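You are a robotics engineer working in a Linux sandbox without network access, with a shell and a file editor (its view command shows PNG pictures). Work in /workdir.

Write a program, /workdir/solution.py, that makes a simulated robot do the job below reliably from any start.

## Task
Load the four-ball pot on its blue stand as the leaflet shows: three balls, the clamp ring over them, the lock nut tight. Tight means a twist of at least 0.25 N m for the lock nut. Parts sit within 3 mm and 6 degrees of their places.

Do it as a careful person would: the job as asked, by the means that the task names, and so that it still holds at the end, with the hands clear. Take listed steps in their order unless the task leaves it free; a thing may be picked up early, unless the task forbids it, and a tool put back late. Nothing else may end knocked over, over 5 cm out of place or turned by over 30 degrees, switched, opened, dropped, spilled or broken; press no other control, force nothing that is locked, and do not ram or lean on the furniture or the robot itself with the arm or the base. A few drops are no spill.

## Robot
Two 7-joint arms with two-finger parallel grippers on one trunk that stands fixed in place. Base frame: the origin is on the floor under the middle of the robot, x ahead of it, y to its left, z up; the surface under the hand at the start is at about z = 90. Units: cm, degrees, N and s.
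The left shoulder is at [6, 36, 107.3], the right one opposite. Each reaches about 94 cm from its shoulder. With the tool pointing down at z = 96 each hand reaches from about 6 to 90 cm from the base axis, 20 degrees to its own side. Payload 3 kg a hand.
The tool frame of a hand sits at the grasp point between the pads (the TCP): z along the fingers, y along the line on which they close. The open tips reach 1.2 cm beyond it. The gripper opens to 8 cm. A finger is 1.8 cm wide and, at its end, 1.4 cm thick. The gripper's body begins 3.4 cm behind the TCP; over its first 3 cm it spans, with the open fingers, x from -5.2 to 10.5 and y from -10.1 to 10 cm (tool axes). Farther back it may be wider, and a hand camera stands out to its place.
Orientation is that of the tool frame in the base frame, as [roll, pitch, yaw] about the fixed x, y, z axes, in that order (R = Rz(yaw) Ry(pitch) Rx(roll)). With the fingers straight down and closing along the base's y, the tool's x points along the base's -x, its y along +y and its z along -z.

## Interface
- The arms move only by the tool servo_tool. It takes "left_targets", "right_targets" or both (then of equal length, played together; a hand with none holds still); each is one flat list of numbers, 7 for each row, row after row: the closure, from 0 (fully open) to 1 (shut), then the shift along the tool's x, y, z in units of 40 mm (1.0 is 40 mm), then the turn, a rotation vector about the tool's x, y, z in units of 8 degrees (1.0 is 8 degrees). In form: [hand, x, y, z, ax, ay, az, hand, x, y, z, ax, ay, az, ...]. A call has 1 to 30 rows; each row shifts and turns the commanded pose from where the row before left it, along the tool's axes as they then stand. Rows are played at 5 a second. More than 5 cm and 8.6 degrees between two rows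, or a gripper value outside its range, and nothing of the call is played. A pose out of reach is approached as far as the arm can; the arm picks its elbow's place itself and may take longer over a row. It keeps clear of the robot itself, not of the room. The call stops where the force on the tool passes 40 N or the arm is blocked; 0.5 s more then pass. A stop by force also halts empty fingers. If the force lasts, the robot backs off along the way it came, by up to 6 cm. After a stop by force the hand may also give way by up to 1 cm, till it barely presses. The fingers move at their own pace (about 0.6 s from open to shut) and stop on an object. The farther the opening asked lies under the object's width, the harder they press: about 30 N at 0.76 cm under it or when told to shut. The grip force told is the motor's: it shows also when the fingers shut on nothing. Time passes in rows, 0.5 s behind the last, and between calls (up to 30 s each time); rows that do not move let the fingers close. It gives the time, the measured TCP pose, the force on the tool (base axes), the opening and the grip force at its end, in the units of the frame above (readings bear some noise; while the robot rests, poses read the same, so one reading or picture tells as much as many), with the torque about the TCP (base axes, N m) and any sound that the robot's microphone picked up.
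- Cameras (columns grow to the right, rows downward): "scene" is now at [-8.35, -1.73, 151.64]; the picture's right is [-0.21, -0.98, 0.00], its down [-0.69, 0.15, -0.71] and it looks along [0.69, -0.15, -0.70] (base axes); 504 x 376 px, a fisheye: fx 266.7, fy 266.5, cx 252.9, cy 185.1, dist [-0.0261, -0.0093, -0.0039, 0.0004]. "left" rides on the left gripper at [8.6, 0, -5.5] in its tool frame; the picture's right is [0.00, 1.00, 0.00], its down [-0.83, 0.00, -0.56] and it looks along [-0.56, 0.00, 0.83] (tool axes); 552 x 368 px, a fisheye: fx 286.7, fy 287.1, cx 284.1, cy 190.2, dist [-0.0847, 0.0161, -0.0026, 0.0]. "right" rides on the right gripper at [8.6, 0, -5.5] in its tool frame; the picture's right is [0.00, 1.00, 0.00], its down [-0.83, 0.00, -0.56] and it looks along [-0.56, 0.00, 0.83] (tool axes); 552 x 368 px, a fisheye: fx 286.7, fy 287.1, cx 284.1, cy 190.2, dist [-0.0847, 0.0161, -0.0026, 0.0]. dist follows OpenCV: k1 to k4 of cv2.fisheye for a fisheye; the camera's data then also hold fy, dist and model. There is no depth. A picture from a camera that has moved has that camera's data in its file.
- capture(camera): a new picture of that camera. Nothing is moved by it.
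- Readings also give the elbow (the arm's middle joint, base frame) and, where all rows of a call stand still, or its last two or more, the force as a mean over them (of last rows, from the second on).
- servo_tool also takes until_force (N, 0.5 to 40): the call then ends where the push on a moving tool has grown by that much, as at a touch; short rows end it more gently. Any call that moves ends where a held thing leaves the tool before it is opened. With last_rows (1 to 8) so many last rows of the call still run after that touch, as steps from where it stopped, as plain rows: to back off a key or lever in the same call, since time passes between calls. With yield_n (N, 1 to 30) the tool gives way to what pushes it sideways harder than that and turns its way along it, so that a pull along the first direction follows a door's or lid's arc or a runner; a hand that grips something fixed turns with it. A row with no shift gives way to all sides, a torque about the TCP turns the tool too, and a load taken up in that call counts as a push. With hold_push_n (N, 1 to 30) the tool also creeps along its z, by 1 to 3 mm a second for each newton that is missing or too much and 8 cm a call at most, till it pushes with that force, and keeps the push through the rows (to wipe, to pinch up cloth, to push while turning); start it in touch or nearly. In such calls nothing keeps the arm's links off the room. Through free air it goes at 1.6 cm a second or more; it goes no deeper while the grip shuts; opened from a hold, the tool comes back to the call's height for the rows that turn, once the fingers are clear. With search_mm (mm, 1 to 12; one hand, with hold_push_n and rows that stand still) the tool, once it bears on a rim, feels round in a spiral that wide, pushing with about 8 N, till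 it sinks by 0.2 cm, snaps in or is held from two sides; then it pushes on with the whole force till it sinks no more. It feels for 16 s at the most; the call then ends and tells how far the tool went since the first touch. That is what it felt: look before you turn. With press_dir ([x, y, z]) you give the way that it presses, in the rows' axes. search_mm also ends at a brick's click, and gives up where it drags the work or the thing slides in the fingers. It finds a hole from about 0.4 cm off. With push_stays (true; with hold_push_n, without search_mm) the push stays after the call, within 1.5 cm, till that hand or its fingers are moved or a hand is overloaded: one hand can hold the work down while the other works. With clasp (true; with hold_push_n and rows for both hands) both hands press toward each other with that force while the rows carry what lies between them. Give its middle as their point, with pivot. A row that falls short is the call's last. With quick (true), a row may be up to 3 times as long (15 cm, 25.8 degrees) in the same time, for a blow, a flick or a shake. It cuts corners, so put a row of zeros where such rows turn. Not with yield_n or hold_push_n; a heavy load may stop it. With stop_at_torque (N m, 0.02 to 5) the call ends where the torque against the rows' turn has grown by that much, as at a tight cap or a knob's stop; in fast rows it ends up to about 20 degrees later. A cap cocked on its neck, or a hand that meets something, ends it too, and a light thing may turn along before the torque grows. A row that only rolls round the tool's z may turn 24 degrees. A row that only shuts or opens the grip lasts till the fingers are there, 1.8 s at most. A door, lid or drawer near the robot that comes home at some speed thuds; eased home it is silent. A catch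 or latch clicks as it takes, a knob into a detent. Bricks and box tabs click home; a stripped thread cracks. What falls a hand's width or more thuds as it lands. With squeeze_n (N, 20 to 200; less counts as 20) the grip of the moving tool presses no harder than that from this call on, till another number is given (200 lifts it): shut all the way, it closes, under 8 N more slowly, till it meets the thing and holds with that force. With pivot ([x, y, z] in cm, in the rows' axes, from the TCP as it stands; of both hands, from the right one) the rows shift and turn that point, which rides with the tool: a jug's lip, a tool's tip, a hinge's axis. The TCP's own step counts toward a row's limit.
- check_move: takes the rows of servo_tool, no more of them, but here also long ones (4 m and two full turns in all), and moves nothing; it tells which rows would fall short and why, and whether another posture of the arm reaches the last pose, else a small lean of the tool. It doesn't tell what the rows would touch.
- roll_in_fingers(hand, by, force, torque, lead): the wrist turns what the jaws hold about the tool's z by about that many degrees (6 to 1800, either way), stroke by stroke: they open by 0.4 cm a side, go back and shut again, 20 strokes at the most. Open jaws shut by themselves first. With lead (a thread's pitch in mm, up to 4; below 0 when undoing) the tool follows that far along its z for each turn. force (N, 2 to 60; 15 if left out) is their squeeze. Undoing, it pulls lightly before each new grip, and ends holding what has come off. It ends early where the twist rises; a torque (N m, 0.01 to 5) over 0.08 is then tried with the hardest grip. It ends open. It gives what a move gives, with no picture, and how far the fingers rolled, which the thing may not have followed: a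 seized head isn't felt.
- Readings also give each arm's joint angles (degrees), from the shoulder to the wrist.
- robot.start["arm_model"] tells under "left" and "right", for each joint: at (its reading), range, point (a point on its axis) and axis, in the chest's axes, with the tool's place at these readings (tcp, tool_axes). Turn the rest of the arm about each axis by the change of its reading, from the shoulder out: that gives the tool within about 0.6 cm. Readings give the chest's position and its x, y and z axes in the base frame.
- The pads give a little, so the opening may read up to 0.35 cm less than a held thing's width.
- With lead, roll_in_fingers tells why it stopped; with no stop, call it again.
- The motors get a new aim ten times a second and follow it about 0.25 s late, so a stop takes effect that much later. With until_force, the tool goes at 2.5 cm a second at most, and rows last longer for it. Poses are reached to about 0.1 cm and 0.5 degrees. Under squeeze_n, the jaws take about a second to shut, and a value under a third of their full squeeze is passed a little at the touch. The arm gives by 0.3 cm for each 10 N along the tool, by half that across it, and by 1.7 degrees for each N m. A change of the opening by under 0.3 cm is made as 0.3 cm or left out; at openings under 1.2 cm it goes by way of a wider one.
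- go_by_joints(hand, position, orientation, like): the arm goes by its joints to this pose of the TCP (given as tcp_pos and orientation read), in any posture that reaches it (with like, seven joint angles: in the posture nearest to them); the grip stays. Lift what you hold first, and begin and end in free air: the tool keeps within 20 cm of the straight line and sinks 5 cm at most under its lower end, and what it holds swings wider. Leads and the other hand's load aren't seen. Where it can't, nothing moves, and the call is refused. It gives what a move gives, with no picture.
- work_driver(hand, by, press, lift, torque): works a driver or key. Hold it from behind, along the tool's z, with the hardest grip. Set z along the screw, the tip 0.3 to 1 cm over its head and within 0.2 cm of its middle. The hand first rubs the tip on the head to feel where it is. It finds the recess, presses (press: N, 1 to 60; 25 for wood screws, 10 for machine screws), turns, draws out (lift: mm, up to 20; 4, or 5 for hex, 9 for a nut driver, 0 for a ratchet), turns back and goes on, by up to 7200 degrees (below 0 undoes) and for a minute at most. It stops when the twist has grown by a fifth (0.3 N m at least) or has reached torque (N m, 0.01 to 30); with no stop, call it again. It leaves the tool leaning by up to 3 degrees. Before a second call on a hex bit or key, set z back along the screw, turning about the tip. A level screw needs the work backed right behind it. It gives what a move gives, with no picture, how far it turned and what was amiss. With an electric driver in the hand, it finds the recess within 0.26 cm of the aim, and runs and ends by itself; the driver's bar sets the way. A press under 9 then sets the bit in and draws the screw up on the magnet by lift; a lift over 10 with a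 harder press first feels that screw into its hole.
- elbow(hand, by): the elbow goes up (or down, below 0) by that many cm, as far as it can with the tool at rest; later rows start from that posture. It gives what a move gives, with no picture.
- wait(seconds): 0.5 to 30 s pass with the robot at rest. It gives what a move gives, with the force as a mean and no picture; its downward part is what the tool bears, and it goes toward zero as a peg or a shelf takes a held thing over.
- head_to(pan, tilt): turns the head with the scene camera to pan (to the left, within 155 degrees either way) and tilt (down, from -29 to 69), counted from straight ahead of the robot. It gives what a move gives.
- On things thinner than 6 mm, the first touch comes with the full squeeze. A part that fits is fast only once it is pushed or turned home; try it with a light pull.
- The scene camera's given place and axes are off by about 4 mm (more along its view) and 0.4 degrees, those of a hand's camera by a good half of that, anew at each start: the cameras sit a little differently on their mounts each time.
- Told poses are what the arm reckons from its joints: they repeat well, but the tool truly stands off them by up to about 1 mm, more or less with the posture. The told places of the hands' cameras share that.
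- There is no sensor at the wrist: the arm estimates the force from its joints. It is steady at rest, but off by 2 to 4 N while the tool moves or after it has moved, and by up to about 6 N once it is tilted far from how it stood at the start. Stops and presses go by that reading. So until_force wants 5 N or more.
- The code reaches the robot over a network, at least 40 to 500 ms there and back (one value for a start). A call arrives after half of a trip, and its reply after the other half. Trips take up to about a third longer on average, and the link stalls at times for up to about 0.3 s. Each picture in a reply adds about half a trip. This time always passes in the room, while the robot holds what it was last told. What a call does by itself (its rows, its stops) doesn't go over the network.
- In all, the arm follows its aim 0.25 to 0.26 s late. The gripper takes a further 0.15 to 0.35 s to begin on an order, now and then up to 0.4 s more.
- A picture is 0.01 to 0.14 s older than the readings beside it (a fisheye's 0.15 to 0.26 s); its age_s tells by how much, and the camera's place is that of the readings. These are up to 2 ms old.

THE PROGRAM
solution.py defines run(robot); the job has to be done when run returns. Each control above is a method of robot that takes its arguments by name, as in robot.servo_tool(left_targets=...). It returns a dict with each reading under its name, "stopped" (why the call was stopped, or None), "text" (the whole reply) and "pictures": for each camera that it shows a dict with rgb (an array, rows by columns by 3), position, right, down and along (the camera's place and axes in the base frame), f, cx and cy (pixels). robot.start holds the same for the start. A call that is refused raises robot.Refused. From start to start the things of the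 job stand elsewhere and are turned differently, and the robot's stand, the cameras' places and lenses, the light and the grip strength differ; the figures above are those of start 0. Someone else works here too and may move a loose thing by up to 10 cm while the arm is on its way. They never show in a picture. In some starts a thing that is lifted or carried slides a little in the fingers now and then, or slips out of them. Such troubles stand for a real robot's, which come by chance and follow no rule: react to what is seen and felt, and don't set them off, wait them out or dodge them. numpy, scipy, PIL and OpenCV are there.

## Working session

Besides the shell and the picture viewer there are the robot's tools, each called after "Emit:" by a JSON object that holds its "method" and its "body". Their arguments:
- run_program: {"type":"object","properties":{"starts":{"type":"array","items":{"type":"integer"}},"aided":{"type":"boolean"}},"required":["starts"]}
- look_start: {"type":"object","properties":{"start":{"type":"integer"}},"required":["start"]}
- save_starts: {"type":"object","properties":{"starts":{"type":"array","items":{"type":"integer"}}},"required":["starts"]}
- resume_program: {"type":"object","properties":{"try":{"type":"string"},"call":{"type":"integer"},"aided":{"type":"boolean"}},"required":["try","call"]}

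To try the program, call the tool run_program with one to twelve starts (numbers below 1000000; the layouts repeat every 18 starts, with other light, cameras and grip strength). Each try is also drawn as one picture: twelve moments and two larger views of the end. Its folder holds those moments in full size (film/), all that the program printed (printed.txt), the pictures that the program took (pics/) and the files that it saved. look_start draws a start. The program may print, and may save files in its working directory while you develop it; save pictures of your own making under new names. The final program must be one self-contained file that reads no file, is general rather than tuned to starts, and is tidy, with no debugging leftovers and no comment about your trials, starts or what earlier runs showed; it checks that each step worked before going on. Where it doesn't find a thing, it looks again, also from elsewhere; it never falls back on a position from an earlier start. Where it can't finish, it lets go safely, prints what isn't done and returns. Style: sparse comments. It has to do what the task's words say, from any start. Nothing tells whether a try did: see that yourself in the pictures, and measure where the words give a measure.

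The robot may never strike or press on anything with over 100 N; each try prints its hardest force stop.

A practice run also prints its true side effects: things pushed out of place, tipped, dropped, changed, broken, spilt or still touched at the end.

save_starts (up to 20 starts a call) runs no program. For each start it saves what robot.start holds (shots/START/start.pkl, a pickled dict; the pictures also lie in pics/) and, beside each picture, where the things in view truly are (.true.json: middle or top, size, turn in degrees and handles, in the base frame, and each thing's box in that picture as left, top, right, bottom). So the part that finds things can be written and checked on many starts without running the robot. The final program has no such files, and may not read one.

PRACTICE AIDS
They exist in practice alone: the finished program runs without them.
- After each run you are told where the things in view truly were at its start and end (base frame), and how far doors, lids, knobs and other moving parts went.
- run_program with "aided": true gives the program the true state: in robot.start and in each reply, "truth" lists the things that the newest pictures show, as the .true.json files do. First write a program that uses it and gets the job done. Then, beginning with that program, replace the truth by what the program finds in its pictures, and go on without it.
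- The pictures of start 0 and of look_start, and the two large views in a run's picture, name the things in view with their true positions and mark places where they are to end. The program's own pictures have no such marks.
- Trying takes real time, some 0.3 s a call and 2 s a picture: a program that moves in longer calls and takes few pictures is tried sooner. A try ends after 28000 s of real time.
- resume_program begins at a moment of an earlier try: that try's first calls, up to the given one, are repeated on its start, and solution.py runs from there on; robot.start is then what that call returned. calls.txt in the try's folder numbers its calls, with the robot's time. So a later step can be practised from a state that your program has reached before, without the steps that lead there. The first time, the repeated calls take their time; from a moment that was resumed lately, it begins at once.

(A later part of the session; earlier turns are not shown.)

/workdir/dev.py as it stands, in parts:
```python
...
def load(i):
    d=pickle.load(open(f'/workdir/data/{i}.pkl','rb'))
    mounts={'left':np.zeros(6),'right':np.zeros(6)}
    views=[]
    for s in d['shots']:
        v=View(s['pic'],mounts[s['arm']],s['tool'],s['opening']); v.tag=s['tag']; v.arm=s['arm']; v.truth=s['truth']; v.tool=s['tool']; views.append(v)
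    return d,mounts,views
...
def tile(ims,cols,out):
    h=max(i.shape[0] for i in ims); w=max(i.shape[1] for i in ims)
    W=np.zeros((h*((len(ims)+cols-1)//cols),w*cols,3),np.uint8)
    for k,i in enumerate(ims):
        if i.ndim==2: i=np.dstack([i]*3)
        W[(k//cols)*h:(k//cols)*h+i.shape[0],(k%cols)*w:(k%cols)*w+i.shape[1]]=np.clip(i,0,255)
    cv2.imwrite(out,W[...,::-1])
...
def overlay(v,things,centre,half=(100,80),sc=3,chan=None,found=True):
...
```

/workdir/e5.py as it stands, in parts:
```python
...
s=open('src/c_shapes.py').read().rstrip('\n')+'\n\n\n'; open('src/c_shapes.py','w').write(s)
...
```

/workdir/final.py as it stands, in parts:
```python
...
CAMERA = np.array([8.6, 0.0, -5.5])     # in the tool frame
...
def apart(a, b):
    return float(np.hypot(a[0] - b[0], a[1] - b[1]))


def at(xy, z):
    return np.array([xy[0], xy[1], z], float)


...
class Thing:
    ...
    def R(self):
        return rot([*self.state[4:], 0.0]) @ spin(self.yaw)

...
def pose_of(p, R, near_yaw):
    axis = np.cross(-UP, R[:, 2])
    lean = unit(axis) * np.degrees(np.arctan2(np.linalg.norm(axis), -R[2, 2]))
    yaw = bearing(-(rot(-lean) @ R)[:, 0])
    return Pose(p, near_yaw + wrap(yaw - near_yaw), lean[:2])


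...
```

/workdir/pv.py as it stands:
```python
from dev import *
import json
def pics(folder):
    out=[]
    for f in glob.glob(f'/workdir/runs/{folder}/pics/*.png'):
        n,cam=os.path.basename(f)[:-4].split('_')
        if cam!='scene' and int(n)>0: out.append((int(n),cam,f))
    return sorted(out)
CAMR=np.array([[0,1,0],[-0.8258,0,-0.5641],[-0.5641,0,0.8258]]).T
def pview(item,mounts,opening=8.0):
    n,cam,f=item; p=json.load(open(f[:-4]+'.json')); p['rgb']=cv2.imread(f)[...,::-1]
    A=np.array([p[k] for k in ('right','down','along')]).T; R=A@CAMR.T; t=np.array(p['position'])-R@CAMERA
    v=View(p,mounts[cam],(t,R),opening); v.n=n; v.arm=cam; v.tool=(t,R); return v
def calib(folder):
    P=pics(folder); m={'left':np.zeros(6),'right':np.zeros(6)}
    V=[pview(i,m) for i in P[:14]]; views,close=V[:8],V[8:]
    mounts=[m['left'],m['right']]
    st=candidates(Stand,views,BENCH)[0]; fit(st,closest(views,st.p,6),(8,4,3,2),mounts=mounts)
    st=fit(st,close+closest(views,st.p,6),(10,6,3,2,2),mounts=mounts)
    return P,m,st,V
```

Emit:
{"method": "run_program", "body": {"starts": [306,307,308,309,310,311,312,313,314]}}

```text
start 306: the program ran to its end; ended at 819 s after 412 calls; force stops 0; side effects: none; picture: runs/051_start306/film.png
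truly, at the start (base frame, cm): ball pot middle [54.4, -27.5, 91.8], turned -13.0 degrees; test ball middle [77.6, 9.0, 90.6], turned 80.0 degrees; test ball middle [73.1, 0.7, 90.6], turned 94.0 degrees; test ball middle [50.0, -17.4, 90.6], turned -1.0 degrees; clamp ring middle [65.9, 12.8, 91.0], turned 10.0 degrees; lock nut middle [50.7, -8.0, 91.0], turned 78.0 degrees; ball rest middle [59.0, 13.0, 91.0], turned -90.0 degrees; filter funnel middle [66.8, -49.5, 93.7], turned -90.0 degrees; yellow membrane cassette middle [57.6, -51.5, 90.5], turned -90.0 degrees; filter funnel middle [66.4, -57.0, 93.7], turned -90.0 degrees; blue membrane cassette middle [57.0, -58.0, 90.5], turned -90.0 degrees
truly, at the end (base frame, cm): ball pot middle [65.0, -10.9, 93.0], turned -91.0 degrees; clamp ring middle [65.1, -6.0, 94.7], turned 10.0 degrees; lock nut middle [65.1, -6.0, 95.2], turned 64.0 degrees; computer mouse middle [43.0, 62.8, 91.9], turned -95.0 degrees; yellow membrane cassette middle [57.6, -51.5, 90.5], turned -90.0 degrees; blue membrane cassette middle [57.0, -58.0, 90.5], turned -90.0 degrees; filter funnel middle [66.8, -49.5, 93.7], turned -90.0 degrees; red membrane cassette middle [58.2, -64.5, 90.5], turned -90.0 degrees; filter funnel middle [66.4, -57.0, 93.7], turned -90.0 degrees; filter funnel middle [66.0, -64.5, 93.7], turned -90.0 degrees
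While fitting the clamp ring: the clamp ring has slipped out of the fingers.
While setting the lock nut on: the lock nut has slipped out of the fingers.
The lock nut bears 0.54 N m.
Done.

start 307: the program ran to its end; ended at 580 s after 267 calls; force stops 0; side effects: none; picture: runs/051_start307/film.png
truly, at the start (base frame, cm): ball pot middle [63.0, -8.0, 91.8], turned 134.0 degrees; test ball middle [63.2, 38.4, 90.6], turned -127.0 degrees; test ball middle [65.7, 27.8, 90.6], turned 37.0 degrees; test ball middle [49.8, 1.4, 90.6], turned -173.0 degrees; clamp ring middle [74.9, 12.9, 91.0], turned -88.0 degrees; lock nut middle [57.1, 5.4, 91.0], turned 175.0 degrees; ball rest middle [59.0, 28.0, 91.0], turned -90.0 degrees; filter funnel middle [66.8, -34.5, 93.7], turned -90.0 degrees; yellow membrane cassette middle [57.6, -36.5, 90.5], turned -90.0 degrees; filter funnel middle [66.4, -42.0, 93.7], turned -90.0 degrees; blue membrane cassette middle [57.0, -43.0, 90.5], turned -90.0 degrees; filter funnel middle [66.0, -49.5, 93.7], turned -90.0 degrees; red membrane cassette middle [58.2, -49.5, 90.5], turned -90.0 degrees; four-ball pot leaflet middle [92.7, 3.4, 103.3], turned -87.0 degrees
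truly, at the end (base frame, cm): ball pot middle [65.0, 4.1, 93.0], turned -91.0 degrees; test ball middle [64.7, 8.2, 93.8], turned -129.0 degrees; clamp ring middle [65.0, 8.9, 94.7], turned -90.0 degrees; lock nut middle [65.1, 8.9, 95.2], turned 157.0 degrees; blue membrane cassette middle [57.0, -43.0, 90.5], turned -90.0 degrees; red membrane cassette middle [58.2, -49.5, 90.5], turned -90.0 degrees; yellow membrane cassette middle [57.6, -36.5, 90.5], turned -90.0 degrees; filter funnel middle [66.4, -42.0, 93.7], turned -90.0 degrees; filter funnel middle [66.0, -49.5, 93.7], turned -90.0 degrees; ball rest middle [59.0, 28.0, 91.0], turned -90.0 degrees; filter funnel middle [66.8, -34.5, 93.7], turned -90.0 degrees; computer mouse middle [43.0, 77.8, 91.9], turned -95.0 degrees
The lock nut bears 0.82 N m.
Done.

start 308: the program ran to its end; ended at 685 s after 353 calls; force stops 0; side effects: none; picture: runs/051_start308/film.png
truly, at the start (base frame, cm): ball pot middle [56.6, -15.8, 91.8], turned -64.0 degrees; test ball middle [71.9, 1.6, 90.6], turned -86.0 degrees; test ball middle [80.0, 7.3, 90.6], turned -90.0 degrees; test ball middle [49.6, 34.5, 90.6], turned -43.0 degrees; clamp ring middle [53.3, 7.7, 91.0], turned -133.0 degrees; lock nut middle [67.1, 21.6, 91.0], turned -161.0 degrees; ball rest middle [59.0, 28.0, 91.0], turned -90.0 degrees; filter funnel middle [66.8, -34.5, 93.7], turned -90.0 degrees; yellow membrane cassette middle [57.6, -36.5, 90.5], turned -90.0 degrees; filter funnel middle [66.4, -42.0, 93.7], turned -90.0 degrees; blue membrane cassette middle [57.0, -43.0, 90.5], turned -90.0 degrees; filter funnel middle [66.0, -49.5, 93.7], turned -90.0 degrees; red membrane cassette middle [58.2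, -49.5, 90.5], turned -90.0 degrees
truly, at the end (base frame, cm): ball pot middle [65.0, 4.1, 93.0], turned -91.0 degrees; test ball middle [65.4, 8.3, 93.8], turned -72.0 degrees; test ball middle [64.3, 8.9, 93.8], turned -46.0 degrees; clamp ring middle [65.0, 9.0, 94.7], turned -135.0 degrees; lock nut middle [65.1, 8.9, 95.2], turned -179.0 degrees; blue membrane cassette middle [57.0, -43.0, 90.5], turned -90.0 degrees; red membrane cassette middle [58.2, -49.5, 90.5], turned -90.0 degrees; yellow membrane cassette middle [57.6, -36.5, 90.5], turned -90.0 degrees; filter funnel middle [66.4, -42.0, 93.7], turned -90.0 degrees; filter funnel middle [66.0, -49.5, 93.7], turned -90.0 degrees; ball rest middle [59.0, 28.0, 91.0], turned -90.0 degrees; filter funnel middle [66.8, -34.5, 93.7], turned -90.0 degrees; computer mouse middle [43.0, 77.8, 91.9], turned -95.0 degrees
While seating the pot: the pot has slipped out of the fingers.
The lock nut bears 0.56 N m.
Done.

start 309: the program ran to its end; ended at 1272 s after 642 calls; force stops 0; side effects: none; picture: runs/051_start309/film.png
truly, at the start (base frame, cm): ball pot middle [74.5, -36.5, 91.8], turned -33.0 degrees; test ball middle [50.5, 5.4, 90.6], turned 103.0 degrees; test ball middle [68.0, 15.1, 90.6], turned 110.0 degrees; test ball middle [72.0, -11.5, 90.6], turned -48.0 degrees; clamp ring middle [57.4, 26.7, 91.0], turned 32.0 degrees; lock nut middle [70.9, -23.9, 91.0], turned -68.0 degrees; ball rest middle [59.0, 13.0, 91.0], turned -90.0 degrees; filter funnel middle [66.8, -49.5, 93.7], turned -90.0 degrees; four-ball pot leaflet middle [92.7, -4.4, 103.3], turned -98.0 degrees; yellow membrane cassette middle [57.6, -51.5, 90.5], turned -90.0 degrees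; filter funnel middle [66.4, -57.0, 93.7], turned -90.0 degrees; blue membrane cassette middle [57.0, -58.0, 90.5], turned -90.0 degrees
truly, at the end (base frame, cm): ball pot middle [65.0, -10.9, 93.0], turned -91.0 degrees; clamp ring middle [65.1, -6.0, 94.7], turned 27.0 degrees; lock nut middle [65.1, -6.0, 95.2], turned -88.0 degrees; computer mouse middle [43.0, 62.8, 91.9], turned -95.0 degrees; yellow membrane cassette middle [57.6, -51.5, 90.5], turned -90.0 degrees; blue membrane cassette middle [57.0, -58.0, 90.5], turned -90.0 degrees; filter funnel middle [66.8, -49.5, 93.7], turned -90.0 degrees; red membrane cassette middle [58.2, -64.5, 90.5], turned -90.0 degrees; filter funnel middle [66.4, -57.0, 93.7], turned -90.0 degrees; filter funnel middle [66.0, -64.5, 93.7], turned -90.0 degrees
While seating the pot: the pot has slipped out of the fingers.
While seating the pot: the pot has slipped out of the fingers.
While seating the pot: the pot has slipped out of the fingers.
While seating the pot: the pot is no longer where it was seen.
The lock nut bears 0.55 N m.
Done.

start 310: the program ran to its end; ended at 607 s after 320 calls; force stops 0; side effects: none; picture: runs/051_start310/film.png
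truly, at the start (base frame, cm): ball pot middle [71.9, -18.4, 91.8], turned -121.0 degrees; test ball middle [67.8, 25.3, 90.6], turned -96.0 degrees; test ball middle [72.8, 15.4, 90.6], turned -27.0 degrees; clamp ring middle [78.7, -1.9, 91.0], turned -128.0 degrees; lock nut middle [59.1, -4.6, 91.0], turned 45.0 degrees; ball rest middle [71.7, 29.5, 91.0], turned -96.0 degrees; yellow membrane cassette middle [62.6, -36.5, 90.5], turned -90.0 degrees; filter funnel middle [71.8, -34.5, 93.7], turned -90.0 degrees; blue membrane cassette middle [62.0, -43.0, 90.5], turned -90.0 degrees; filter funnel middle [71.4, -42.0, 93.7], turned -90.0 degrees; red membrane cassette middle [63.2, -49.5, 90.5], turned -90.0 degrees; filter funnel middle [71.0, -49.5, 93.7], turned -90.0 degrees
truly, at the end (base frame, cm): ball pot middle [70.0, 4.1, 93.0], turned -91.0 degrees; test ball middle [70.6, 8.4, 93.8], turned -92.0 degrees; test ball middle [69.4, 8.9, 93.8], turned -69.0 degrees; clamp ring middle [70.1, 9.0, 94.7], turned -130.0 degrees; lock nut middle [70.1, 8.9, 95.2], turned 29.0 degrees; blue membrane cassette middle [62.0, -43.0, 90.5], turned -90.0 degrees; yellow membrane cassette middle [62.6, -36.5, 90.5], turned -90.0 degrees; red membrane cassette middle [63.2, -49.5, 90.5], turned -90.0 degrees; filter funnel middle [71.4, -42.0, 93.7], turned -90.0 degrees; filter funnel middle [71.0, -49.5, 93.7], turned -90.0 degrees; filter funnel middle [71.8, -34.5, 93.7], turned -90.0 degrees; computer mouse middle [48.0, 77.8, 91.9], turned -95.0 degrees
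The lock nut bears 0.58 N m.
Done.

start 311: the program ran to its end; ended at 522 s after 268 calls; force stops 0; side effects: none; picture: runs/051_start311/film.png
truly, at the start (base frame, cm): ball pot middle [70.1, -21.6, 91.8], turned 37.0 degrees; test ball middle [69.3, 21.3, 90.6], turned -171.0 degrees; test ball middle [49.7, 17.2, 90.6], turned 54.0 degrees; test ball middle [53.2, 4.2, 90.6], turned -76.0 degrees; clamp ring middle [69.6, 12.7, 91.0], turned 90.0 degrees; lock nut middle [51.6, -26.3, 91.0], turned 167.0 degrees; ball rest middle [59.0, 18.0, 91.0], turned -90.0 degrees; filter funnel middle [66.8, -44.5, 93.7], turned -90.0 degrees; yellow membrane cassette middle [57.6, -46.5, 90.5], turned -90.0 degrees; blue membrane cassette middle [57.0, -53.0, 90.5], turned -90.0 degrees; filter funnel middle [66.4, -52.0, 93.7], turned -90.0 degrees
truly, at the end (base frame, cm): ball pot middle [65.0, -5.9, 93.0], turned -91.0 degrees; test ball middle [64.8, -1.8, 93.8], turned 154.0 degrees; clamp ring middle [65.0, -1.1, 94.7], turned 88.0 degrees; lock nut middle [65.1, -1.0, 95.2], turned 150.0 degrees; yellow membrane cassette middle [57.6, -46.5, 90.5], turned -90.0 degrees; blue membrane cassette middle [57.0, -53.0, 90.5], turned -90.0 degrees; computer mouse middle [43.0, 67.8, 91.9], turned -95.0 degrees; red membrane cassette middle [58.2, -59.5, 90.5], turned -90.0 degrees; filter funnel middle [66.8, -44.5, 93.7], turned -90.0 degrees; filter funnel middle [66.4, -52.0, 93.7], turned -90.0 degrees; filter funnel middle [66.0, -59.5, 93.7], turned -90.0 degrees; ball rest middle [59.0, 18.0, 91.0], turned -90.0 degrees
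The lock nut bears 0.83 N m.
Done.

start 312: the program ran to its end; ended at 827 s after 372 calls; force stops 0; side effects: none; picture: runs/051_start312/film.png
truly, at the start (base frame, cm): ball pot middle [58.4, -26.8, 91.8], turned -159.0 degrees; test ball middle [68.9, -21.7, 90.6], turned 11.0 degrees; test ball middle [69.3, -4.7, 90.6], turned -54.0 degrees; clamp ring middle [66.7, 21.9, 91.0], turned 78.0 degrees; lock nut middle [72.5, -37.7, 91.0], turned -152.0 degrees; ball rest middle [69.0, 8.0, 91.0], turned -90.0 degrees
truly, at the end (base frame, cm): ball pot middle [75.0, -15.8, 93.0], turned -91.0 degrees; clamp ring middle [75.0, -10.9, 94.7], turned 71.0 degrees; lock nut middle [75.1, -10.9, 95.2], turned -161.0 degrees; computer mouse middle [53.0, 57.8, 91.9], turned -95.0 degrees; yellow membrane cassette middle [67.6, -56.5, 90.5], turned -90.0 degrees; blue membrane cassette middle [67.0, -63.0, 90.5], turned -90.0 degrees
While setting the lock nut on: the lock nut has slipped out of the fingers.
The lock nut bears 0.81 N m.
Done.

start 313: the program ran to its end; ended at 488 s after 267 calls; force stops 0; side effects: none; picture: runs/051_start313/film.png
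truly, at the start (base frame, cm): ball pot middle [42.9, 2.6, 91.8], turned -101.0 degrees; test ball middle [67.5, 35.1, 90.6], turned -39.0 degrees; clamp ring middle [73.4, 30.5, 91.0], turned -55.0 degrees; lock nut middle [75.1, 11.1, 91.0], turned -174.0 degrees; ball rest middle [59.0, 33.0, 91.0], turned -90.0 degrees; filter funnel middle [66.8, -29.5, 93.7], turned -90.0 degrees; yellow membrane cassette middle [57.6, -31.5, 90.5], turned -90.0 degrees
truly, at the end (base frame, cm): ball pot middle [65.0, 9.1, 93.0], turned -91.0 degrees; test ball middle [65.2, 13.2, 93.8], turned -113.0 degrees; clamp ring middle [65.1, 14.0, 94.7], turned -57.0 degrees; lock nut middle [65.1, 14.0, 95.2], turned 153.0 degrees; blue membrane cassette middle [57.0, -38.0, 90.5], turned -90.0 degrees; red membrane cassette middle [58.2, -44.5, 90.5], turned -90.0 degrees; yellow membrane cassette middle [57.6, -31.5, 90.5], turned -90.0 degrees; ball rest middle [59.0, 33.0, 91.0], turned -90.0 degrees; filter funnel middle [66.0, -44.5, 93.7], turned -90.0 degrees; filter funnel middle [66.4, -37.0, 93.7], turned -90.0 degrees; filter funnel middle [66.8, -29.5, 93.7], turned -90.0 degrees; filter manifold middle [66.0, -67.0, 93.7], turned -90.0 degrees
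The lock nut bears 0.80 N m.
Done.

start 314: the program ran to its end; ended at 527 s after 286 calls; force stops 0; side effects: none; picture: runs/051_start314/film.png
truly, at the start (base frame, cm): ball pot middle [50.8, -19.3, 91.8], turned -176.0 degrees; test ball middle [58.2, 22.4, 90.6], turned 28.0 degrees; test ball middle [61.3, 29.0, 90.6], turned 40.0 degrees; test ball middle [67.2, -1.4, 90.6], turned 163.0 degrees; clamp ring middle [67.1, 13.8, 91.0], turned -65.0 degrees; lock nut middle [62.9, -28.1, 91.0], turned 7.0 degrees; filter funnel middle [61.8, -44.5, 93.7], turned -90.0 degrees; yellow membrane cassette middle [52.6, -46.5, 90.5], turned -90.0 degrees; ball rest middle [54.0, 18.0, 91.0], turned -90.0 degrees; filter funnel middle [61.4, -52.0, 93.7], turned -90.0 degrees; blue membrane cassette middle [52.0, -53.0, 90.5], turned -90.0 degrees; filter funnel middle [61.0, -59.5, 93.7], turned -90.0 degrees; four-ball pot leaflet middle [86.3, 6.1, 103.3], turned -91.0 degrees; red membrane cassette middle [53.2, -59.5, 90.5], turned -90.0 degrees
truly, at the end (base frame, cm): ball pot middle [60.0, -5.8, 93.0], turned -91.0 degrees; clamp ring middle [60.0, -1.0, 94.7], turned -67.0 degrees; lock nut middle [60.1, -1.0, 95.2], turned -12.0 degrees; yellow membrane cassette middle [52.6, -46.5, 90.5], turned -90.0 degrees; blue membrane cassette middle [52.0, -53.0, 90.5], turned -90.0 degrees; filter funnel middle [61.8, -44.5, 93.7], turned -90.0 degrees; filter funnel middle [61.4, -52.0, 93.7], turned -90.0 degrees; red membrane cassette middle [53.2, -59.5, 90.5], turned -90.0 degrees; computer mouse middle [38.0, 67.8, 91.9], turned -95.0 degrees; filter funnel middle [61.0, -59.5, 93.7], turned -90.0 degrees; ball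 rest middle [54.0, 18.0, 91.0], turned -90.0 degrees
The lock nut bears 0.52 N m.
Done.
```

View /workdir/runs/051_start309/film.png

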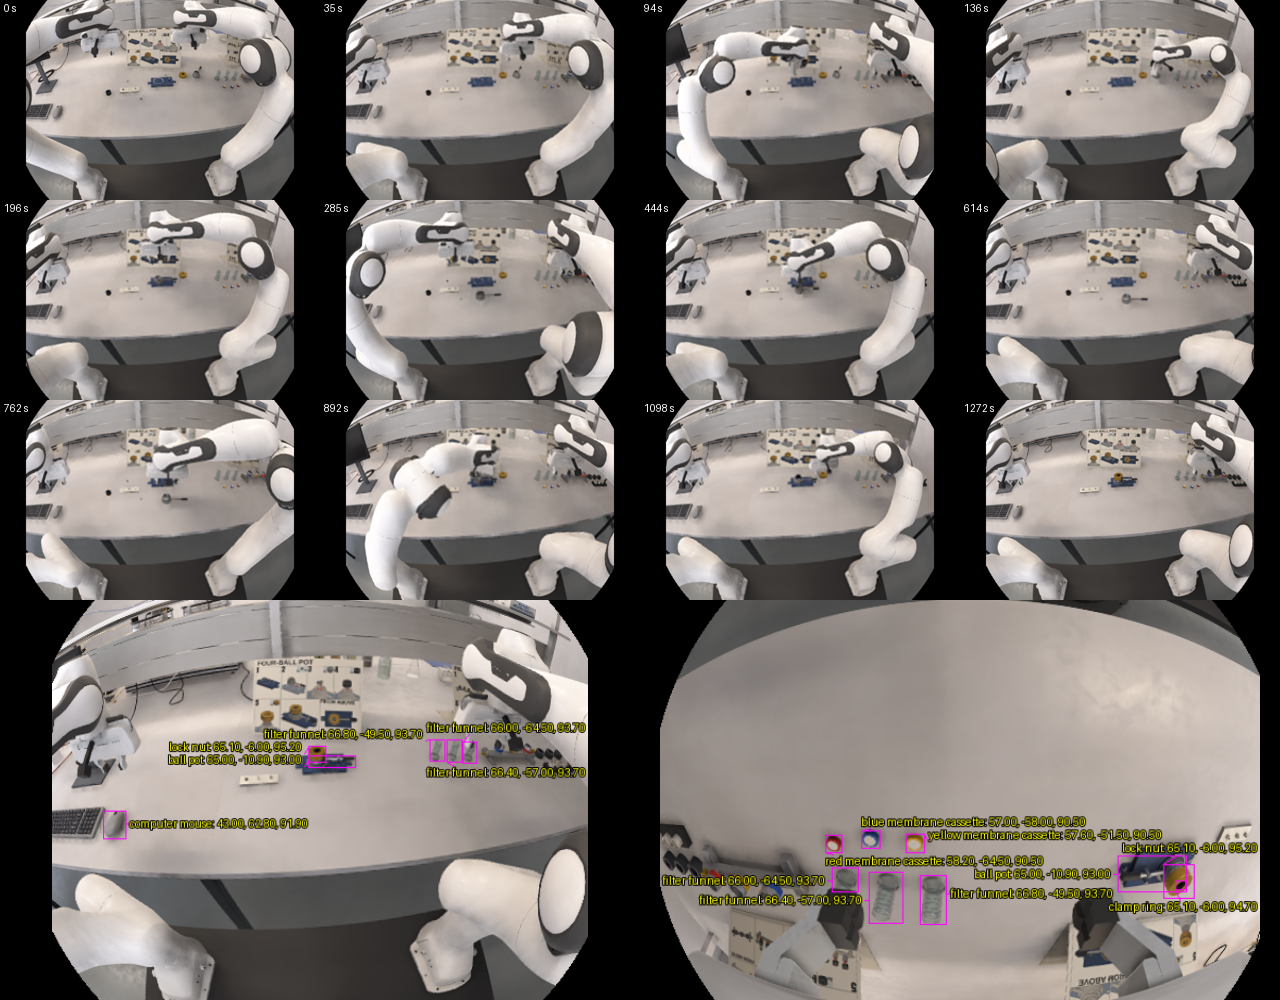

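```bash
cd /workdir && head -3 runs/051_start309/calls.txt; ls runs/051_start309; cat > t48.py <<'EOF'
import sys
from pv import *
f=sys.argv[1]
for it in pics(f):
    n,cam,p=it; j=json.load(open(p[:-4]+'.json'))
    A=np.array([j[k] for k in ('right','down','along')]).T; R=A@CAMR.T; t=np.array(j['position'])-R@CAMERA
    if t[2]<96.5: ps=pose_of(t,R,0); print(n,cam,t.round(1),round(ps.yaw),ps.lean.round())
EOF
python3 t48.py 051_start309; grep -c slipped runs/0[345]*/printed.txt | grep -v ':0'; grep -h slipped runs/0[345]*/printed.txt | sort | uniq -c; ls -d runs/0[345]* | wc -l
```

```text
1 3.1 s servo_tool
2 6.0 s servo_tool
3 7.2 s servo_tool
calls.txt
film
film.png
pics
printed.txt
solution.py
92 right [ 70.4 -33.7  95.9] 58 [-0.  0.]
97 right [ 70.4 -33.7  93.4] 57 [-0.  0.]
170 right [65.1 -6.  94.6] 1 [ 0. -0.]
273 right [51.3 -5.9 95.8] 1 [-0.  0.]
277 right [51.3 -5.9 93.4] 1 [-0.  0.]
376 right [56.9 -5.8 95.8] 1 [0. 0.]
472 right [48.5 -9.2 95.9] -5 [0. 0.]
476 right [48.5 -9.2 93.5] -6 [0. 0.]
609 left [57.7 26.5 94.3] -7 [0. 0.]
613 left [57.7 26.6 91.8] -7 [ 0. -0.]
654 right [ 71.1 -23.7  93.9] 8 [0. 0.]
658 right [ 71.1 -23.7  91.5] 8 [-0. -0.]
runs/030_start117/printed.txt:1
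runs/031_start117/printed.txt:1
runs/032_start202/printed.txt:1
runs/032_start204/printed.txt:1
runs/043_start117/printed.txt:1
runs/047_start117/printed.txt:1
runs/050_start212/printed.txt:2
runs/050_start214/printed.txt:1
runs/051_start306/printed.txt:2
runs/051_start308/printed.txt:1
runs/051_start309/printed.txt:3
runs/051_start312/printed.txt:1
      1 While fitting the clamp ring: the clamp ring has slipped out of the fingers.
      2 While loading the balls: the ball has slipped out of the fingers.
      8 While seating the pot: the pot has slipped out of the fingers.
      5 While setting the lock nut on: the lock nut has slipped out of the fingers.
93
```

```bash
cd /workdir && cat > t49.py <<'EOF'
import re,glob
for f in sorted(glob.glob('runs/03[01]_*/log.txt')+glob.glob('runs/04[378]_*/log.txt')+glob.glob('runs/050_*/log.txt')):
    out=[]; held=None
    for l in open(f):
        m=re.match(r'\[(\d+) (\d+)s\] (.*)',l)
        if not m: continue
        t=int(m[2]); s=m[3]
        if s.startswith('took'):
            held=s.split()[1][0]; t0=t; off=float(re.search(r'offset \[.*, (.*)\]',s)[1]); op=re.search(r'op (\S+)',s)[1]; arm=re.search(r'(left|right)',s)[1][0]
        elif 'slipped' in s and held: out.append('%s%s:OUT@%ds'%(held,arm,t-t0)); held=None
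        elif s.startswith('let go') and held:
            z=float(re.search(r'\[(.*?)\]',s)[1].split(',')[2])
            base={'p':(90,91.2),'c':(90,93.95),'l':(90,94.8),'b':None}[held]
            if base: out.append('%s%s:%.2f@%ds'%(held,arm,min((z-b for b in base),key=lambda d:abs(d-0.25)),t-t0))
            held=None
    print(f[5:-8],*out)
EOF
python3 t49.py
```

```text
030_start108 pr:0.08@11s cl:0.12@9s lr:-0.02@9s
030_start112 pr:0.01@8s pl:0.02@12s cr:0.14@33s ll:0.03@9s
030_start113 pr:-0.02@11s cl:0.08@17s lr:0.01@11s
030_start114 pr:0.01@11s cl:-0.01@7s cr:0.06@12s lr:0.01@14s
030_start115 pl:0.30@11s cl:0.17@18s ll:0.08@8s
030_start116 pl:0.12@9s cl:0.10@8s lr:-0.04@11s
030_start117 pr:-0.03@13s br:OUT@4s cl:0.10@19s lr:0.03@13s
030_start118 pl:0.04@10s cr:0.02@9s ll:0.07@7s
030_start119 pr:0.02@12s cl:0.00@19s lr:-0.02@10s
030_start120 pr:-0.01@12s cr:0.12@8s lr:0.02@12s
030_start121 pr:0.03@11s cl:-0.03@13s lr:0.02@9s
030_start122 pr:1.10@21s cl:0.10@16s lr:-0.02@9s lr:-0.01@7s lr:0.15@8s
031_start112 pr:0.03@8s pl:0.03@12s cr:0.23@8s ll:0.00@9s ll:0.00@9s
031_start117 pr:OUT@4s pr:-0.04@12s cl:0.26@43s lr:0.03@13s lr:-0.02@10s
043_start102 pr:0.00@12s cr:0.10@9s lr:-0.01@11s
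043_start117 pr:-0.06@13s cl:0.06@11s lr:OUT@7s lr:0.02@9s
043_start200 pl:-0.01@11s cl:0.14@8s ll:-0.01@8s
043_start202 pr:-0.01@7s pl:0.01@12s cr:0.17@8s ll:-0.01@10s
043_start207 pr:0.00@14s cl:0.15@10s lr:0.00@13s
043_start211 pr:0.02@11s cl:0.06@12s lr:0.05@9s
047_start103 pr:-0.01@13s cl:-0.02@10s cr:0.03@13s lr:0.02@11s
047_start117 pr:0.29@12s cl:0.11@11s lr:OUT@3s lr:0.02@14s
047_start200 pl:0.01@11s cl:0.12@8s ll:0.02@8s
047_start207 pr:0.03@13s cl:0.07@11s lr:0.03@14s
047_start209 pr:0.28@12s cl:0.15@9s lr:-0.03@10s
047_start211 pr:0.00@12s cl:-0.02@11s cr:-0.02@20s lr:-0.01@9s
048_start103 pr:0.03@13s cl:-0.01@10s cr:-0.02@13s lr:0.02@11s
048_start202 pr:0.63@7s pl:0.47@11s
048_start207 pr:0.02@13s cl:0.05@11s lr:0.01@14s
048_start211 pr:0.07@12s cl:-0.01@9s cr:0.06@13s lr:0.01@9s
050_start202 pr:0.01@8s pl:0.00@12s cl:0.27@8s ll:-0.01@9s
050_start211 pr:0.02@12s cl:0.02@8s cr:0.12@13s lr:0.01@10s
050_start212 pr:OUT@3s pr:OUT@5s pr:0.00@10s cl:0.06@8s lr:0.00@10s
050_start213 pr:0.04@13s cl:0.06@11s lr:0.01@11s
050_start214 pr:OUT@4s pr:0.68@12s cr:0.11@9s lr:0.02@9s
050_start215 pl:0.02@12s cl:0.15@11s ll:0.01@9s
050_start220 pr:0.02@8s pl:0.21@13s cr:0.25@8s ll:-0.02@9s
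050_start238 pr:0.00@8s pl:0.02@13s cr:0.07@10s ll:-0.02@9s
```

Emit:
{"method": "run_program", "body": {"starts": [315,316,317,318,319,320,321,322,323]}}

```text
start 315: the program ran to its end; ended at 768 s after 379 calls; force stops 0; side effects: none; picture: runs/052_start315/film.png
truly, at the start (base frame, cm): ball pot middle [52.6, -26.5, 91.8], turned 82.0 degrees; test ball middle [69.1, -4.7, 91.8], turned 52.0 degrees; test ball middle [65.9, -14.8, 91.8], turned 170.0 degrees; clamp ring middle [66.6, 22.1, 91.0], turned 172.0 degrees; lock nut middle [82.0, -37.6, 91.0], turned -3.0 degrees; ball rest middle [59.0, 13.0, 91.0], turned -90.0 degrees; yellow membrane cassette middle [57.6, -51.5, 90.5], turned -90.0 degrees; filter funnel middle [66.8, -49.5, 93.7], turned -90.0 degrees; blue membrane cassette middle [57.0, -58.0, 90.5], turned -90.0 degrees; filter funnel middle [66.4, -57.0, 93.7], turned -90.0 degrees
truly, at the end (base frame, cm): ball pot middle [65.0, -10.9, 93.0], turned -91.0 degrees; clamp ring middle [65.0, -6.0, 94.7], turned -177.0 degrees; lock nut middle [65.1, -6.0, 95.2], turned -19.0 degrees; computer mouse middle [43.0, 62.8, 91.9], turned -95.0 degrees; yellow membrane cassette middle [57.6, -51.5, 90.5], turned -90.0 degrees; blue membrane cassette middle [57.0, -58.0, 90.5], turned -90.0 degrees; filter funnel middle [66.8, -49.5, 93.7], turned -90.0 degrees; filter funnel middle [66.4, -57.0, 93.7], turned -90.0 degrees; red membrane cassette middle [58.2, -64.5, 90.5], turned -90.0 degrees; filter funnel middle [66.0, -64.5, 93.7], turned -90.0 degrees
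While fitting the clamp ring: the clamp ring has slipped out of the fingers.
The lock nut bears 0.65 N m.
Done.

start 316: the program ran to its end; ended at 488 s after 268 calls; force stops 0; side effects: none; picture: runs/052_start316/film.png
truly, at the start (base frame, cm): ball pot middle [45.1, -10.9, 91.8], turned -156.0 degrees; test ball middle [67.5, 13.5, 90.6], turned -58.0 degrees; test ball middle [47.0, 12.4, 90.6], turned -145.0 degrees; test ball middle [71.4, -2.0, 90.6], turned 36.0 degrees; clamp ring middle [42.1, 3.2, 91.0], turned 93.0 degrees; lock nut middle [70.2, 7.3, 91.0], turned -75.0 degrees; ball rest middle [54.0, 23.0, 91.0], turned -90.0 degrees; filter funnel middle [61.8, -39.5, 93.7], turned -90.0 degrees; filter funnel middle [61.4, -47.0, 93.7], turned -90.0 degrees; yellow membrane cassette middle [52.6, -41.5, 90.5], turned -90.0 degrees; four-ball pot leaflet middle [87.5, 9.7, 103.3], turned -94.0 degrees; blue membrane cassette middle [52.0, -48.0, 90.5], turned -90.0 degrees; filter funnel middle [61.0, -54.5, 93.7], turned -90.0 degrees
truly, at the end (base frame, cm): ball pot middle [60.0, -0.9, 93.0], turned -91.0 degrees; test ball middle [59.5, 3.8, 93.8], turned -149.0 degrees; test ball middle [60.7, 3.4, 93.8], turned 32.0 degrees; clamp ring middle [60.1, 4.0, 94.7], turned 92.0 degrees; lock nut middle [60.1, 3.9, 95.2], turned -90.0 degrees; blue membrane cassette middle [52.0, -48.0, 90.5], turned -90.0 degrees; yellow membrane cassette middle [52.6, -41.5, 90.5], turned -90.0 degrees; red membrane cassette middle [53.2, -54.5, 90.5], turned -90.0 degrees; filter funnel middle [61.4, -47.0, 93.7], turned -90.0 degrees; filter funnel middle [61.8, -39.5, 93.7], turned -90.0 degrees; filter funnel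 middle [61.0, -54.5, 93.7], turned -90.0 degrees; ball rest middle [54.0, 23.0, 91.0], turned -90.0 degrees; computer mouse middle [38.0, 72.8, 91.9], turned -95.0 degrees
The lock nut bears 0.61 N m.
Done.

start 317: the program ran to its end; ended at 735 s after 401 calls; force stops 0; side effects: none; picture: runs/052_start317/film.png
truly, at the start (base frame, cm): ball pot middle [53.7, -19.2, 91.8], turned -62.0 degrees; test ball middle [67.0, 26.5, 90.6], turned -55.0 degrees; test ball middle [55.8, 15.4, 90.6], turned -46.0 degrees; clamp ring middle [71.0, 13.0, 91.0], turned 111.0 degrees; lock nut middle [44.9, 0.5, 91.0], turned -41.0 degrees; ball rest middle [54.0, 23.0, 91.0], turned -90.0 degrees; filter funnel middle [61.8, -39.5, 93.7], turned -90.0 degrees; yellow membrane cassette middle [52.6, -41.5, 90.5], turned -90.0 degrees; filter funnel middle [61.4, -47.0, 93.7], turned -90.0 degrees; blue membrane cassette middle [52.0, -48.0, 90.5], turned -90.0 degrees
truly, at the end (base frame, cm): ball pot middle [60.0, -0.9, 93.0], turned -91.0 degrees; test ball middle [59.3, 4.0, 93.8], turned -63.0 degrees; test ball middle [60.5, 3.5, 93.8], turned 112.0 degrees; clamp ring middle [60.1, 4.0, 94.7], turned 111.0 degrees; lock nut middle [60.1, 4.0, 95.2], turned -57.0 degrees; blue membrane cassette middle [52.0, -48.0, 90.5], turned -90.0 degrees; yellow membrane cassette middle [52.6, -41.5, 90.5], turned -90.0 degrees; red membrane cassette middle [53.2, -54.5, 90.5], turned -90.0 degrees; filter funnel middle [61.4, -47.0, 93.7], turned -90.0 degrees; filter funnel middle [61.8, -39.5, 93.7], turned -90.0 degrees; filter funnel middle [61.0, -54.5, 93.7], turned -90.0 degrees; ball rest middle [54.0, 23.0, 91.0], turned -90.0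 degrees; computer mouse middle [38.0, 72.8, 91.9], turned -95.0 degrees
While loading the balls: a finger met something on the way to the ball.
While fitting the clamp ring: the clamp ring is no longer where it was seen.
The lock nut bears 0.51 N m.
Done.

start 318: the program ran to its end; ended at 634 s after 352 calls; force stops 0; side effects: none; picture: runs/052_start318/film.png
truly, at the start (base frame, cm): ball pot middle [48.0, -15.6, 91.8], turned -27.0 degrees; test ball middle [60.0, 32.8, 90.6], turned -107.0 degrees; test ball middle [68.4, -4.2, 91.8], turned -79.0 degrees; clamp ring middle [74.6, -7.9, 91.0], turned -39.0 degrees; lock nut middle [71.4, -20.7, 91.0], turned 174.0 degrees; ball rest middle [59.0, 23.0, 91.0], turned -90.0 degrees; filter funnel middle [66.8, -39.5, 93.7], turned -90.0 degrees; yellow membrane cassette middle [57.6, -41.5, 90.5], turned -90.0 degrees; filter funnel middle [66.4, -47.0, 93.7], turned -90.0 degrees; blue membrane cassette middle [57.0, -48.0, 90.5], turned -90.0 degrees
truly, at the end (base frame, cm): ball pot middle [65.0, -0.9, 93.0], turned -91.0 degrees; test ball middle [64.5, 3.7, 93.8], turned -109.0 degrees; test ball middle [65.7, 3.5, 93.8], turned -65.0 degrees; clamp ring middle [65.1, 3.9, 94.7], turned -40.0 degrees; lock nut middle [65.1, 3.9, 95.2], turned 158.0 degrees; blue membrane cassette middle [57.0, -48.0, 90.5], turned -90.0 degrees; yellow membrane cassette middle [57.6, -41.5, 90.5], turned -90.0 degrees; red membrane cassette middle [58.2, -54.5, 90.5], turned -90.0 degrees; filter funnel middle [66.4, -47.0, 93.7], turned -90.0 degrees; filter funnel middle [66.8, -39.5, 93.7], turned -90.0 degrees; filter funnel middle [66.0, -54.5, 93.7], turned -90.0 degrees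; computer mouse middle [43.0, 72.8, 91.9], turned -95.0 degrees; ball rest middle [59.0, 23.0, 91.0], turned -90.0 degrees
While seating the pot: the pot is no longer where it was seen.
The lock nut bears 0.64 N m.
Done.

start 319: the program ran to its end; ended at 821 s after 379 calls; force stops 0; side effects: none; picture: runs/052_start319/film.png
truly, at the start (base frame, cm): ball pot middle [70.7, -27.1, 91.8], turned 3.0 degrees; test ball middle [54.4, 17.6, 90.6], turned -49.0 degrees; test ball middle [69.0, -4.4, 91.8], turned 171.0 degrees; test ball middle [68.8, -7.8, 91.8], turned 63.0 degrees; clamp ring middle [74.9, 26.3, 91.0], turned 8.0 degrees; lock nut middle [55.8, -9.8, 91.0], turned 119.0 degrees; filter funnel middle [71.8, -49.5, 93.7], turned -90.0 degrees; yellow membrane cassette middle [62.6, -51.5, 90.5], turned -90.0 degrees; filter funnel middle [71.4, -57.0, 93.7], turned -90.0 degrees; blue membrane cassette middle [62.0, -58.0, 90.5], turned -90.0 degrees; ball rest middle [64.0, 13.0, 91.0], turned -90.0 degrees; filter funnel middle [71.0, -64.5, 93.7], turned -90.0 degrees; red membrane cassette middle [63.2, -64.5, 90.5], turned -90.0 degrees
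truly, at the end (base frame, cm): ball pot middle [70.0, -10.9, 93.0], turned -91.0 degrees; clamp ring middle [70.1, -6.0, 94.7], turned 4.0 degrees; lock nut middle [70.1, -6.0, 95.2], turned 103.0 degrees; computer mouse middle [48.0, 62.8, 91.9], turned -95.0 degrees; yellow membrane cassette middle [62.6, -51.5, 90.5], turned -90.0 degrees; blue membrane cassette middle [62.0, -58.0, 90.5], turned -90.0 degrees; filter funnel middle [71.8, -49.5, 93.7], turned -90.0 degrees; red membrane cassette middle [63.2, -64.5, 90.5], turned -90.0 degrees; filter funnel middle [71.4, -57.0, 93.7], turned -90.0 degrees
While fitting the clamp ring: the clamp ring has slipped out of the fingers.
The lock nut bears 0.60 N m.
Done.

start 320: the program ran to its end; ended at 525 s after 277 calls; force stops 0; side effects: none; picture: runs/052_start320/film.png
truly, at the start (base frame, cm): ball pot middle [52.2, -35.2, 91.8], turned -95.0 degrees; test ball middle [49.3, -0.4, 90.6], turned -80.0 degrees; test ball middle [60.3, 28.6, 90.6], turned -179.0 degrees; test ball middle [46.6, -11.8, 90.6], turned -50.0 degrees; clamp ring middle [51.2, 1.5, 91.0], turned -94.0 degrees; lock nut middle [67.1, -18.3, 91.0], turned 14.0 degrees; filter funnel middle [61.8, -44.5, 93.7], turned -90.0 degrees; ball rest middle [54.0, 18.0, 91.0], turned -90.0 degrees; yellow membrane cassette middle [52.6, -46.5, 90.5], turned -90.0 degrees; filter funnel middle [61.4, -52.0, 93.7], turned -90.0 degrees; blue membrane cassette middle [52.0, -53.0, 90.5], turned -90.0 degrees; filter funnel middle [61.0, -59.5, 93.7], turned -90.0 degrees; red membrane cassette middle [53.2, -59.5, 90.5], turned -90.0 degrees; four-ball pot leaflet middle [90.9, -8.0, 103.3], turned -76.0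 degrees
truly, at the end (base frame, cm): ball pot middle [60.0, -5.9, 93.0], turned -91.0 degrees; clamp ring middle [60.1, -1.0, 94.7], turned -96.0 degrees; lock nut middle [60.1, -1.0, 95.2], turned -2.0 degrees; yellow membrane cassette middle [52.6, -46.5, 90.5], turned -90.0 degrees; blue membrane cassette middle [52.0, -53.0, 90.5], turned -90.0 degrees; filter funnel middle [61.8, -44.5, 93.7], turned -90.0 degrees; filter funnel middle [61.4, -52.0, 93.7], turned -90.0 degrees; red membrane cassette middle [53.2, -59.5, 90.5], turned -90.0 degrees; computer mouse middle [38.0, 67.8, 91.9], turned -95.0 degrees; filter funnel middle [61.0, -59.5, 93.7], turned -90.0 degrees; ball rest middle [54.0, 18.0, 91.0], turned -90.0 degrees
The lock nut bears 0.57 N m.
Done.

start 321: the program ran to its end; ended at 581 s after 270 calls; force stops 0; side effects: none; picture: runs/052_start321/film.png
truly, at the start (base frame, cm): ball pot middle [42.2, -1.2, 91.8], turned 22.0 degrees; test ball middle [68.2, 9.2, 90.6], turned -131.0 degrees; test ball middle [65.8, 3.7, 90.6], turned -141.0 degrees; test ball middle [62.5, -14.1, 90.6], turned -148.0 degrees; clamp ring middle [64.5, 16.0, 91.0], turned -166.0 degrees; lock nut middle [46.3, -14.6, 91.0], turned 18.0 degrees; ball rest middle [54.0, 18.0, 91.0], turned -90.0 degrees; four-ball pot leaflet middle [86.5, 0.9, 103.3], turned -95.0 degrees; filter funnel middle [61.8, -44.5, 93.7], turned -90.0 degrees; yellow membrane cassette middle [52.6, -46.5, 90.5], turned -90.0 degrees
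truly, at the end (base frame, cm): ball pot middle [60.0, -5.9, 93.0], turned -91.0 degrees; test ball middle [60.3, -1.8, 93.8], turned -88.0 degrees; clamp ring middle [60.1, -1.0, 94.7], turned -168.0 degrees; lock nut middle [60.1, -1.0, 95.2], turned 2.0 degrees; yellow membrane cassette middle [52.6, -46.5, 90.5], turned -90.0 degrees; blue membrane cassette middle [52.0, -53.0, 90.5], turned -90.0 degrees; filter funnel middle [61.8, -44.5, 93.7], turned -90.0 degrees; filter funnel middle [61.4, -52.0, 93.7], turned -90.0 degrees; red membrane cassette middle [53.2, -59.5, 90.5], turned -90.0 degrees; computer mouse middle [38.0, 67.8, 91.9], turned -95.0 degrees; filter funnel middle [61.0, -59.5, 93.7], turned -90.0 degrees; ball rest middle [54.0, 18.0, 91.0], turned -90.0 degrees
The lock nut bears 0.52 N m.
Done.

start 322: the program ran to its end; ended at 998 s after 517 calls; force stops 0; side effects: none; picture: runs/052_start322/film.png
truly, at the start (base frame, cm): ball pot middle [63.5, -33.3, 91.8], turned 1.0 degrees; test ball middle [52.6, -10.5, 90.6], turned 126.0 degrees; test ball middle [53.6, -7.0, 90.6], turned 84.0 degrees; test ball middle [72.7, 1.8, 90.6], turned -155.0 degrees; clamp ring middle [64.1, -22.4, 91.0], turned 31.0 degrees; lock nut middle [74.2, -19.9, 91.0], turned 143.0 degrees; ball rest middle [59.0, 13.0, 91.0], turned -90.0 degrees; yellow membrane cassette middle [57.6, -51.5, 90.5], turned -90.0 degrees; filter funnel middle [66.8, -49.5, 93.7], turned -90.0 degrees; blue membrane cassette middle [57.0, -58.0, 90.5], turned -90.0 degrees; four-ball pot leaflet middle [94.3, -8.9, 103.3], turned -94.0 degrees; filter funnel middle [66.4, -57.0, 93.7], turned -90.0 degrees; red membrane cassette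 middle [58.2, -64.5, 90.5], turned -90.0 degrees
truly, at the end (base frame, cm): ball pot middle [65.0, -10.9, 93.0], turned -91.0 degrees; clamp ring middle [65.1, -6.1, 94.7], turned 25.0 degrees; lock nut middle [65.1, -6.1, 95.2], turned 130.0 degrees; computer mouse middle [43.0, 62.8, 91.9], turned -95.0 degrees; yellow membrane cassette middle [57.6, -51.5, 90.5], turned -90.0 degrees; blue membrane cassette middle [57.0, -58.0, 90.5], turned -90.0 degrees; filter funnel middle [66.8, -49.5, 93.7], turned -90.0 degrees; red membrane cassette middle [58.2, -64.5, 90.5], turned -90.0 degrees; filter funnel middle [66.4, -57.0, 93.7], turned -90.0 degrees; filter funnel middle [66.0, -64.5, 93.7], turned -90.0 degrees
While fitting the clamp ring: the clamp ring is no longer where it was seen.
While setting the lock nut on: the lock nut is no longer where it was seen.
While setting the lock nut on: the lock nut doesn't sit in its place.
The lock nut bears 0.56 N m.
Done.

start 323: the program ran to its end; ended at 512 s after 267 calls; force stops 0; side effects: none; picture: runs/052_start323/film.png
truly, at the start (base frame, cm): ball pot middle [46.6, -16.0, 91.8], turned 168.0 degrees; test ball middle [74.0, 22.9, 90.6], turned 131.0 degrees; test ball middle [57.8, -10.0, 90.6], turned -163.0 degrees; test ball middle [68.7, 20.8, 90.6], turned 2.0 degrees; clamp ring middle [76.9, 24.4, 91.0], turned -94.0 degrees; lock nut middle [54.4, 9.8, 91.0], turned -28.0 degrees; filter funnel middle [66.8, -39.5, 93.7], turned -90.0 degrees; yellow membrane cassette middle [57.6, -41.5, 90.5], turned -90.0 degrees; filter funnel middle [66.4, -47.0, 93.7], turned -90.0 degrees; ball rest middle [59.0, 23.0, 91.0], turned -90.0 degrees; blue membrane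 cassette middle [57.0, -48.0, 90.5], turned -90.0 degrees; filter funnel middle [66.0, -54.5, 93.7], turned -90.0 degrees; red membrane cassette middle [58.2, -54.5, 90.5], turned -90.0 degrees; four-ball pot leaflet middle [89.9, -5.6, 103.3], turned -102.0 degrees
truly, at the end (base frame, cm): ball pot middle [65.0, -0.8, 93.0], turned -91.0 degrees; test ball middle [64.5, 3.6, 93.8], turned 137.0 degrees; clamp ring middle [65.1, 4.0, 94.7], turned -95.0 degrees; lock nut middle [65.1, 4.0, 95.2], turned -45.0 degrees; blue membrane cassette middle [57.0, -48.0, 90.5], turned -90.0 degrees; yellow membrane cassette middle [57.6, -41.5, 90.5], turned -90.0 degrees; red membrane cassette middle [58.2, -54.5, 90.5], turned -90.0 degrees; filter funnel middle [66.4, -47.0, 93.7], turned -90.0 degrees; filter funnel middle [66.8, -39.5, 93.7], turned -90.0 degrees; filter funnel middle [66.0, -54.5, 93.7], turned -90.0 degrees; computer mouse middle [43.0, 72.8, 91.9], turned -95.0 degrees; ball rest middle [59.0, 23.0, 91.0], turned -90.0 degrees
The lock nut bears 0.70 N m.
Done.
```

```bash
cd /workdir && cat > t50.py <<'EOF'
from pv import *
import re
ims=[];ends=[]
for d in sorted(glob.glob('runs/05[12]_*')):
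    f=d[5:]; L=[]
    for it in pics(f):
        j=json.load(open(it[2][:-4]+'.json'))
        A=np.array([j[k] for k in ('right','down','along')]).T; R=A@CAMR.T; t=np.array(j['position'])-R@CAMERA
        L.append((it,t))
    seat=L[-1][1][:2]
    ring=[i for i,(it,t) in enumerate(L) if 91.78<t[2]<92.4][-1]
    i=[i for i,(it,t) in enumerate(L[:ring]) if abs(t[2]-102)<0.4 and apart(t,seat)<3][-2]
    m={'left':np.zeros(6),'right':np.zeros(6)}
    for lst,k,half in ((ims,i,(36,36)),(ends,len(L)-2,(105,105))):
        v=pview(L[k][0],m); im=overlay(v,[],at(seat,94),half=half,sc=3 if lst is ims else 1).copy()
        cv2.putText(im,f[-3:],(4,18),0,0.6,(255,255,0),2); lst.append(im)
tile(ims,6,'o.png'); tile(ends,6,'o2.png')
EOF
python3 t50.py; python3 t48.py 052_start322; python3 t48.py 052_start317
```

```text
92 right [ 58.7 -33.3  95.8] 90 [0. 0.]
97 right [ 58.8 -33.3  93.4] 90 [-0.  0.]
290 right [ 55.9 -19.8  94.3] 15 [-0. -0.]
294 right [ 55.9 -19.9  92. ] 15 [-0. -0.]
337 right [ 74.5 -19.7  94. ] 15 [0. 0.]
401 right [ 74.4 -19.7  94. ] 15 [-0.  0.]
405 right [ 74.5 -19.7  91.6] 15 [0. 0.]
489 right [64.4 -6.  96.1] 22 [  4. -15.]
526 right [51.5 -5.9 93.9] 30 [-0.  0.]
531 right [51.6 -5.8 91.5] 30 [-0. -0.]
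90 right [ 51.4 -15.1  95.8] 27 [-0.  0.]
94 right [ 51.4 -15.   93.4] 28 [-0.  0.]
356 left [68.9  4.7 94.3] -30 [ 0. -0.]
361 left [68.8  4.6 91.9] -30 [0. 0.]
401 right [44.9  0.4 94. ] 45 [0. 0.]
405 right [45.   0.4 91.5] 45 [-0.  0.]
```

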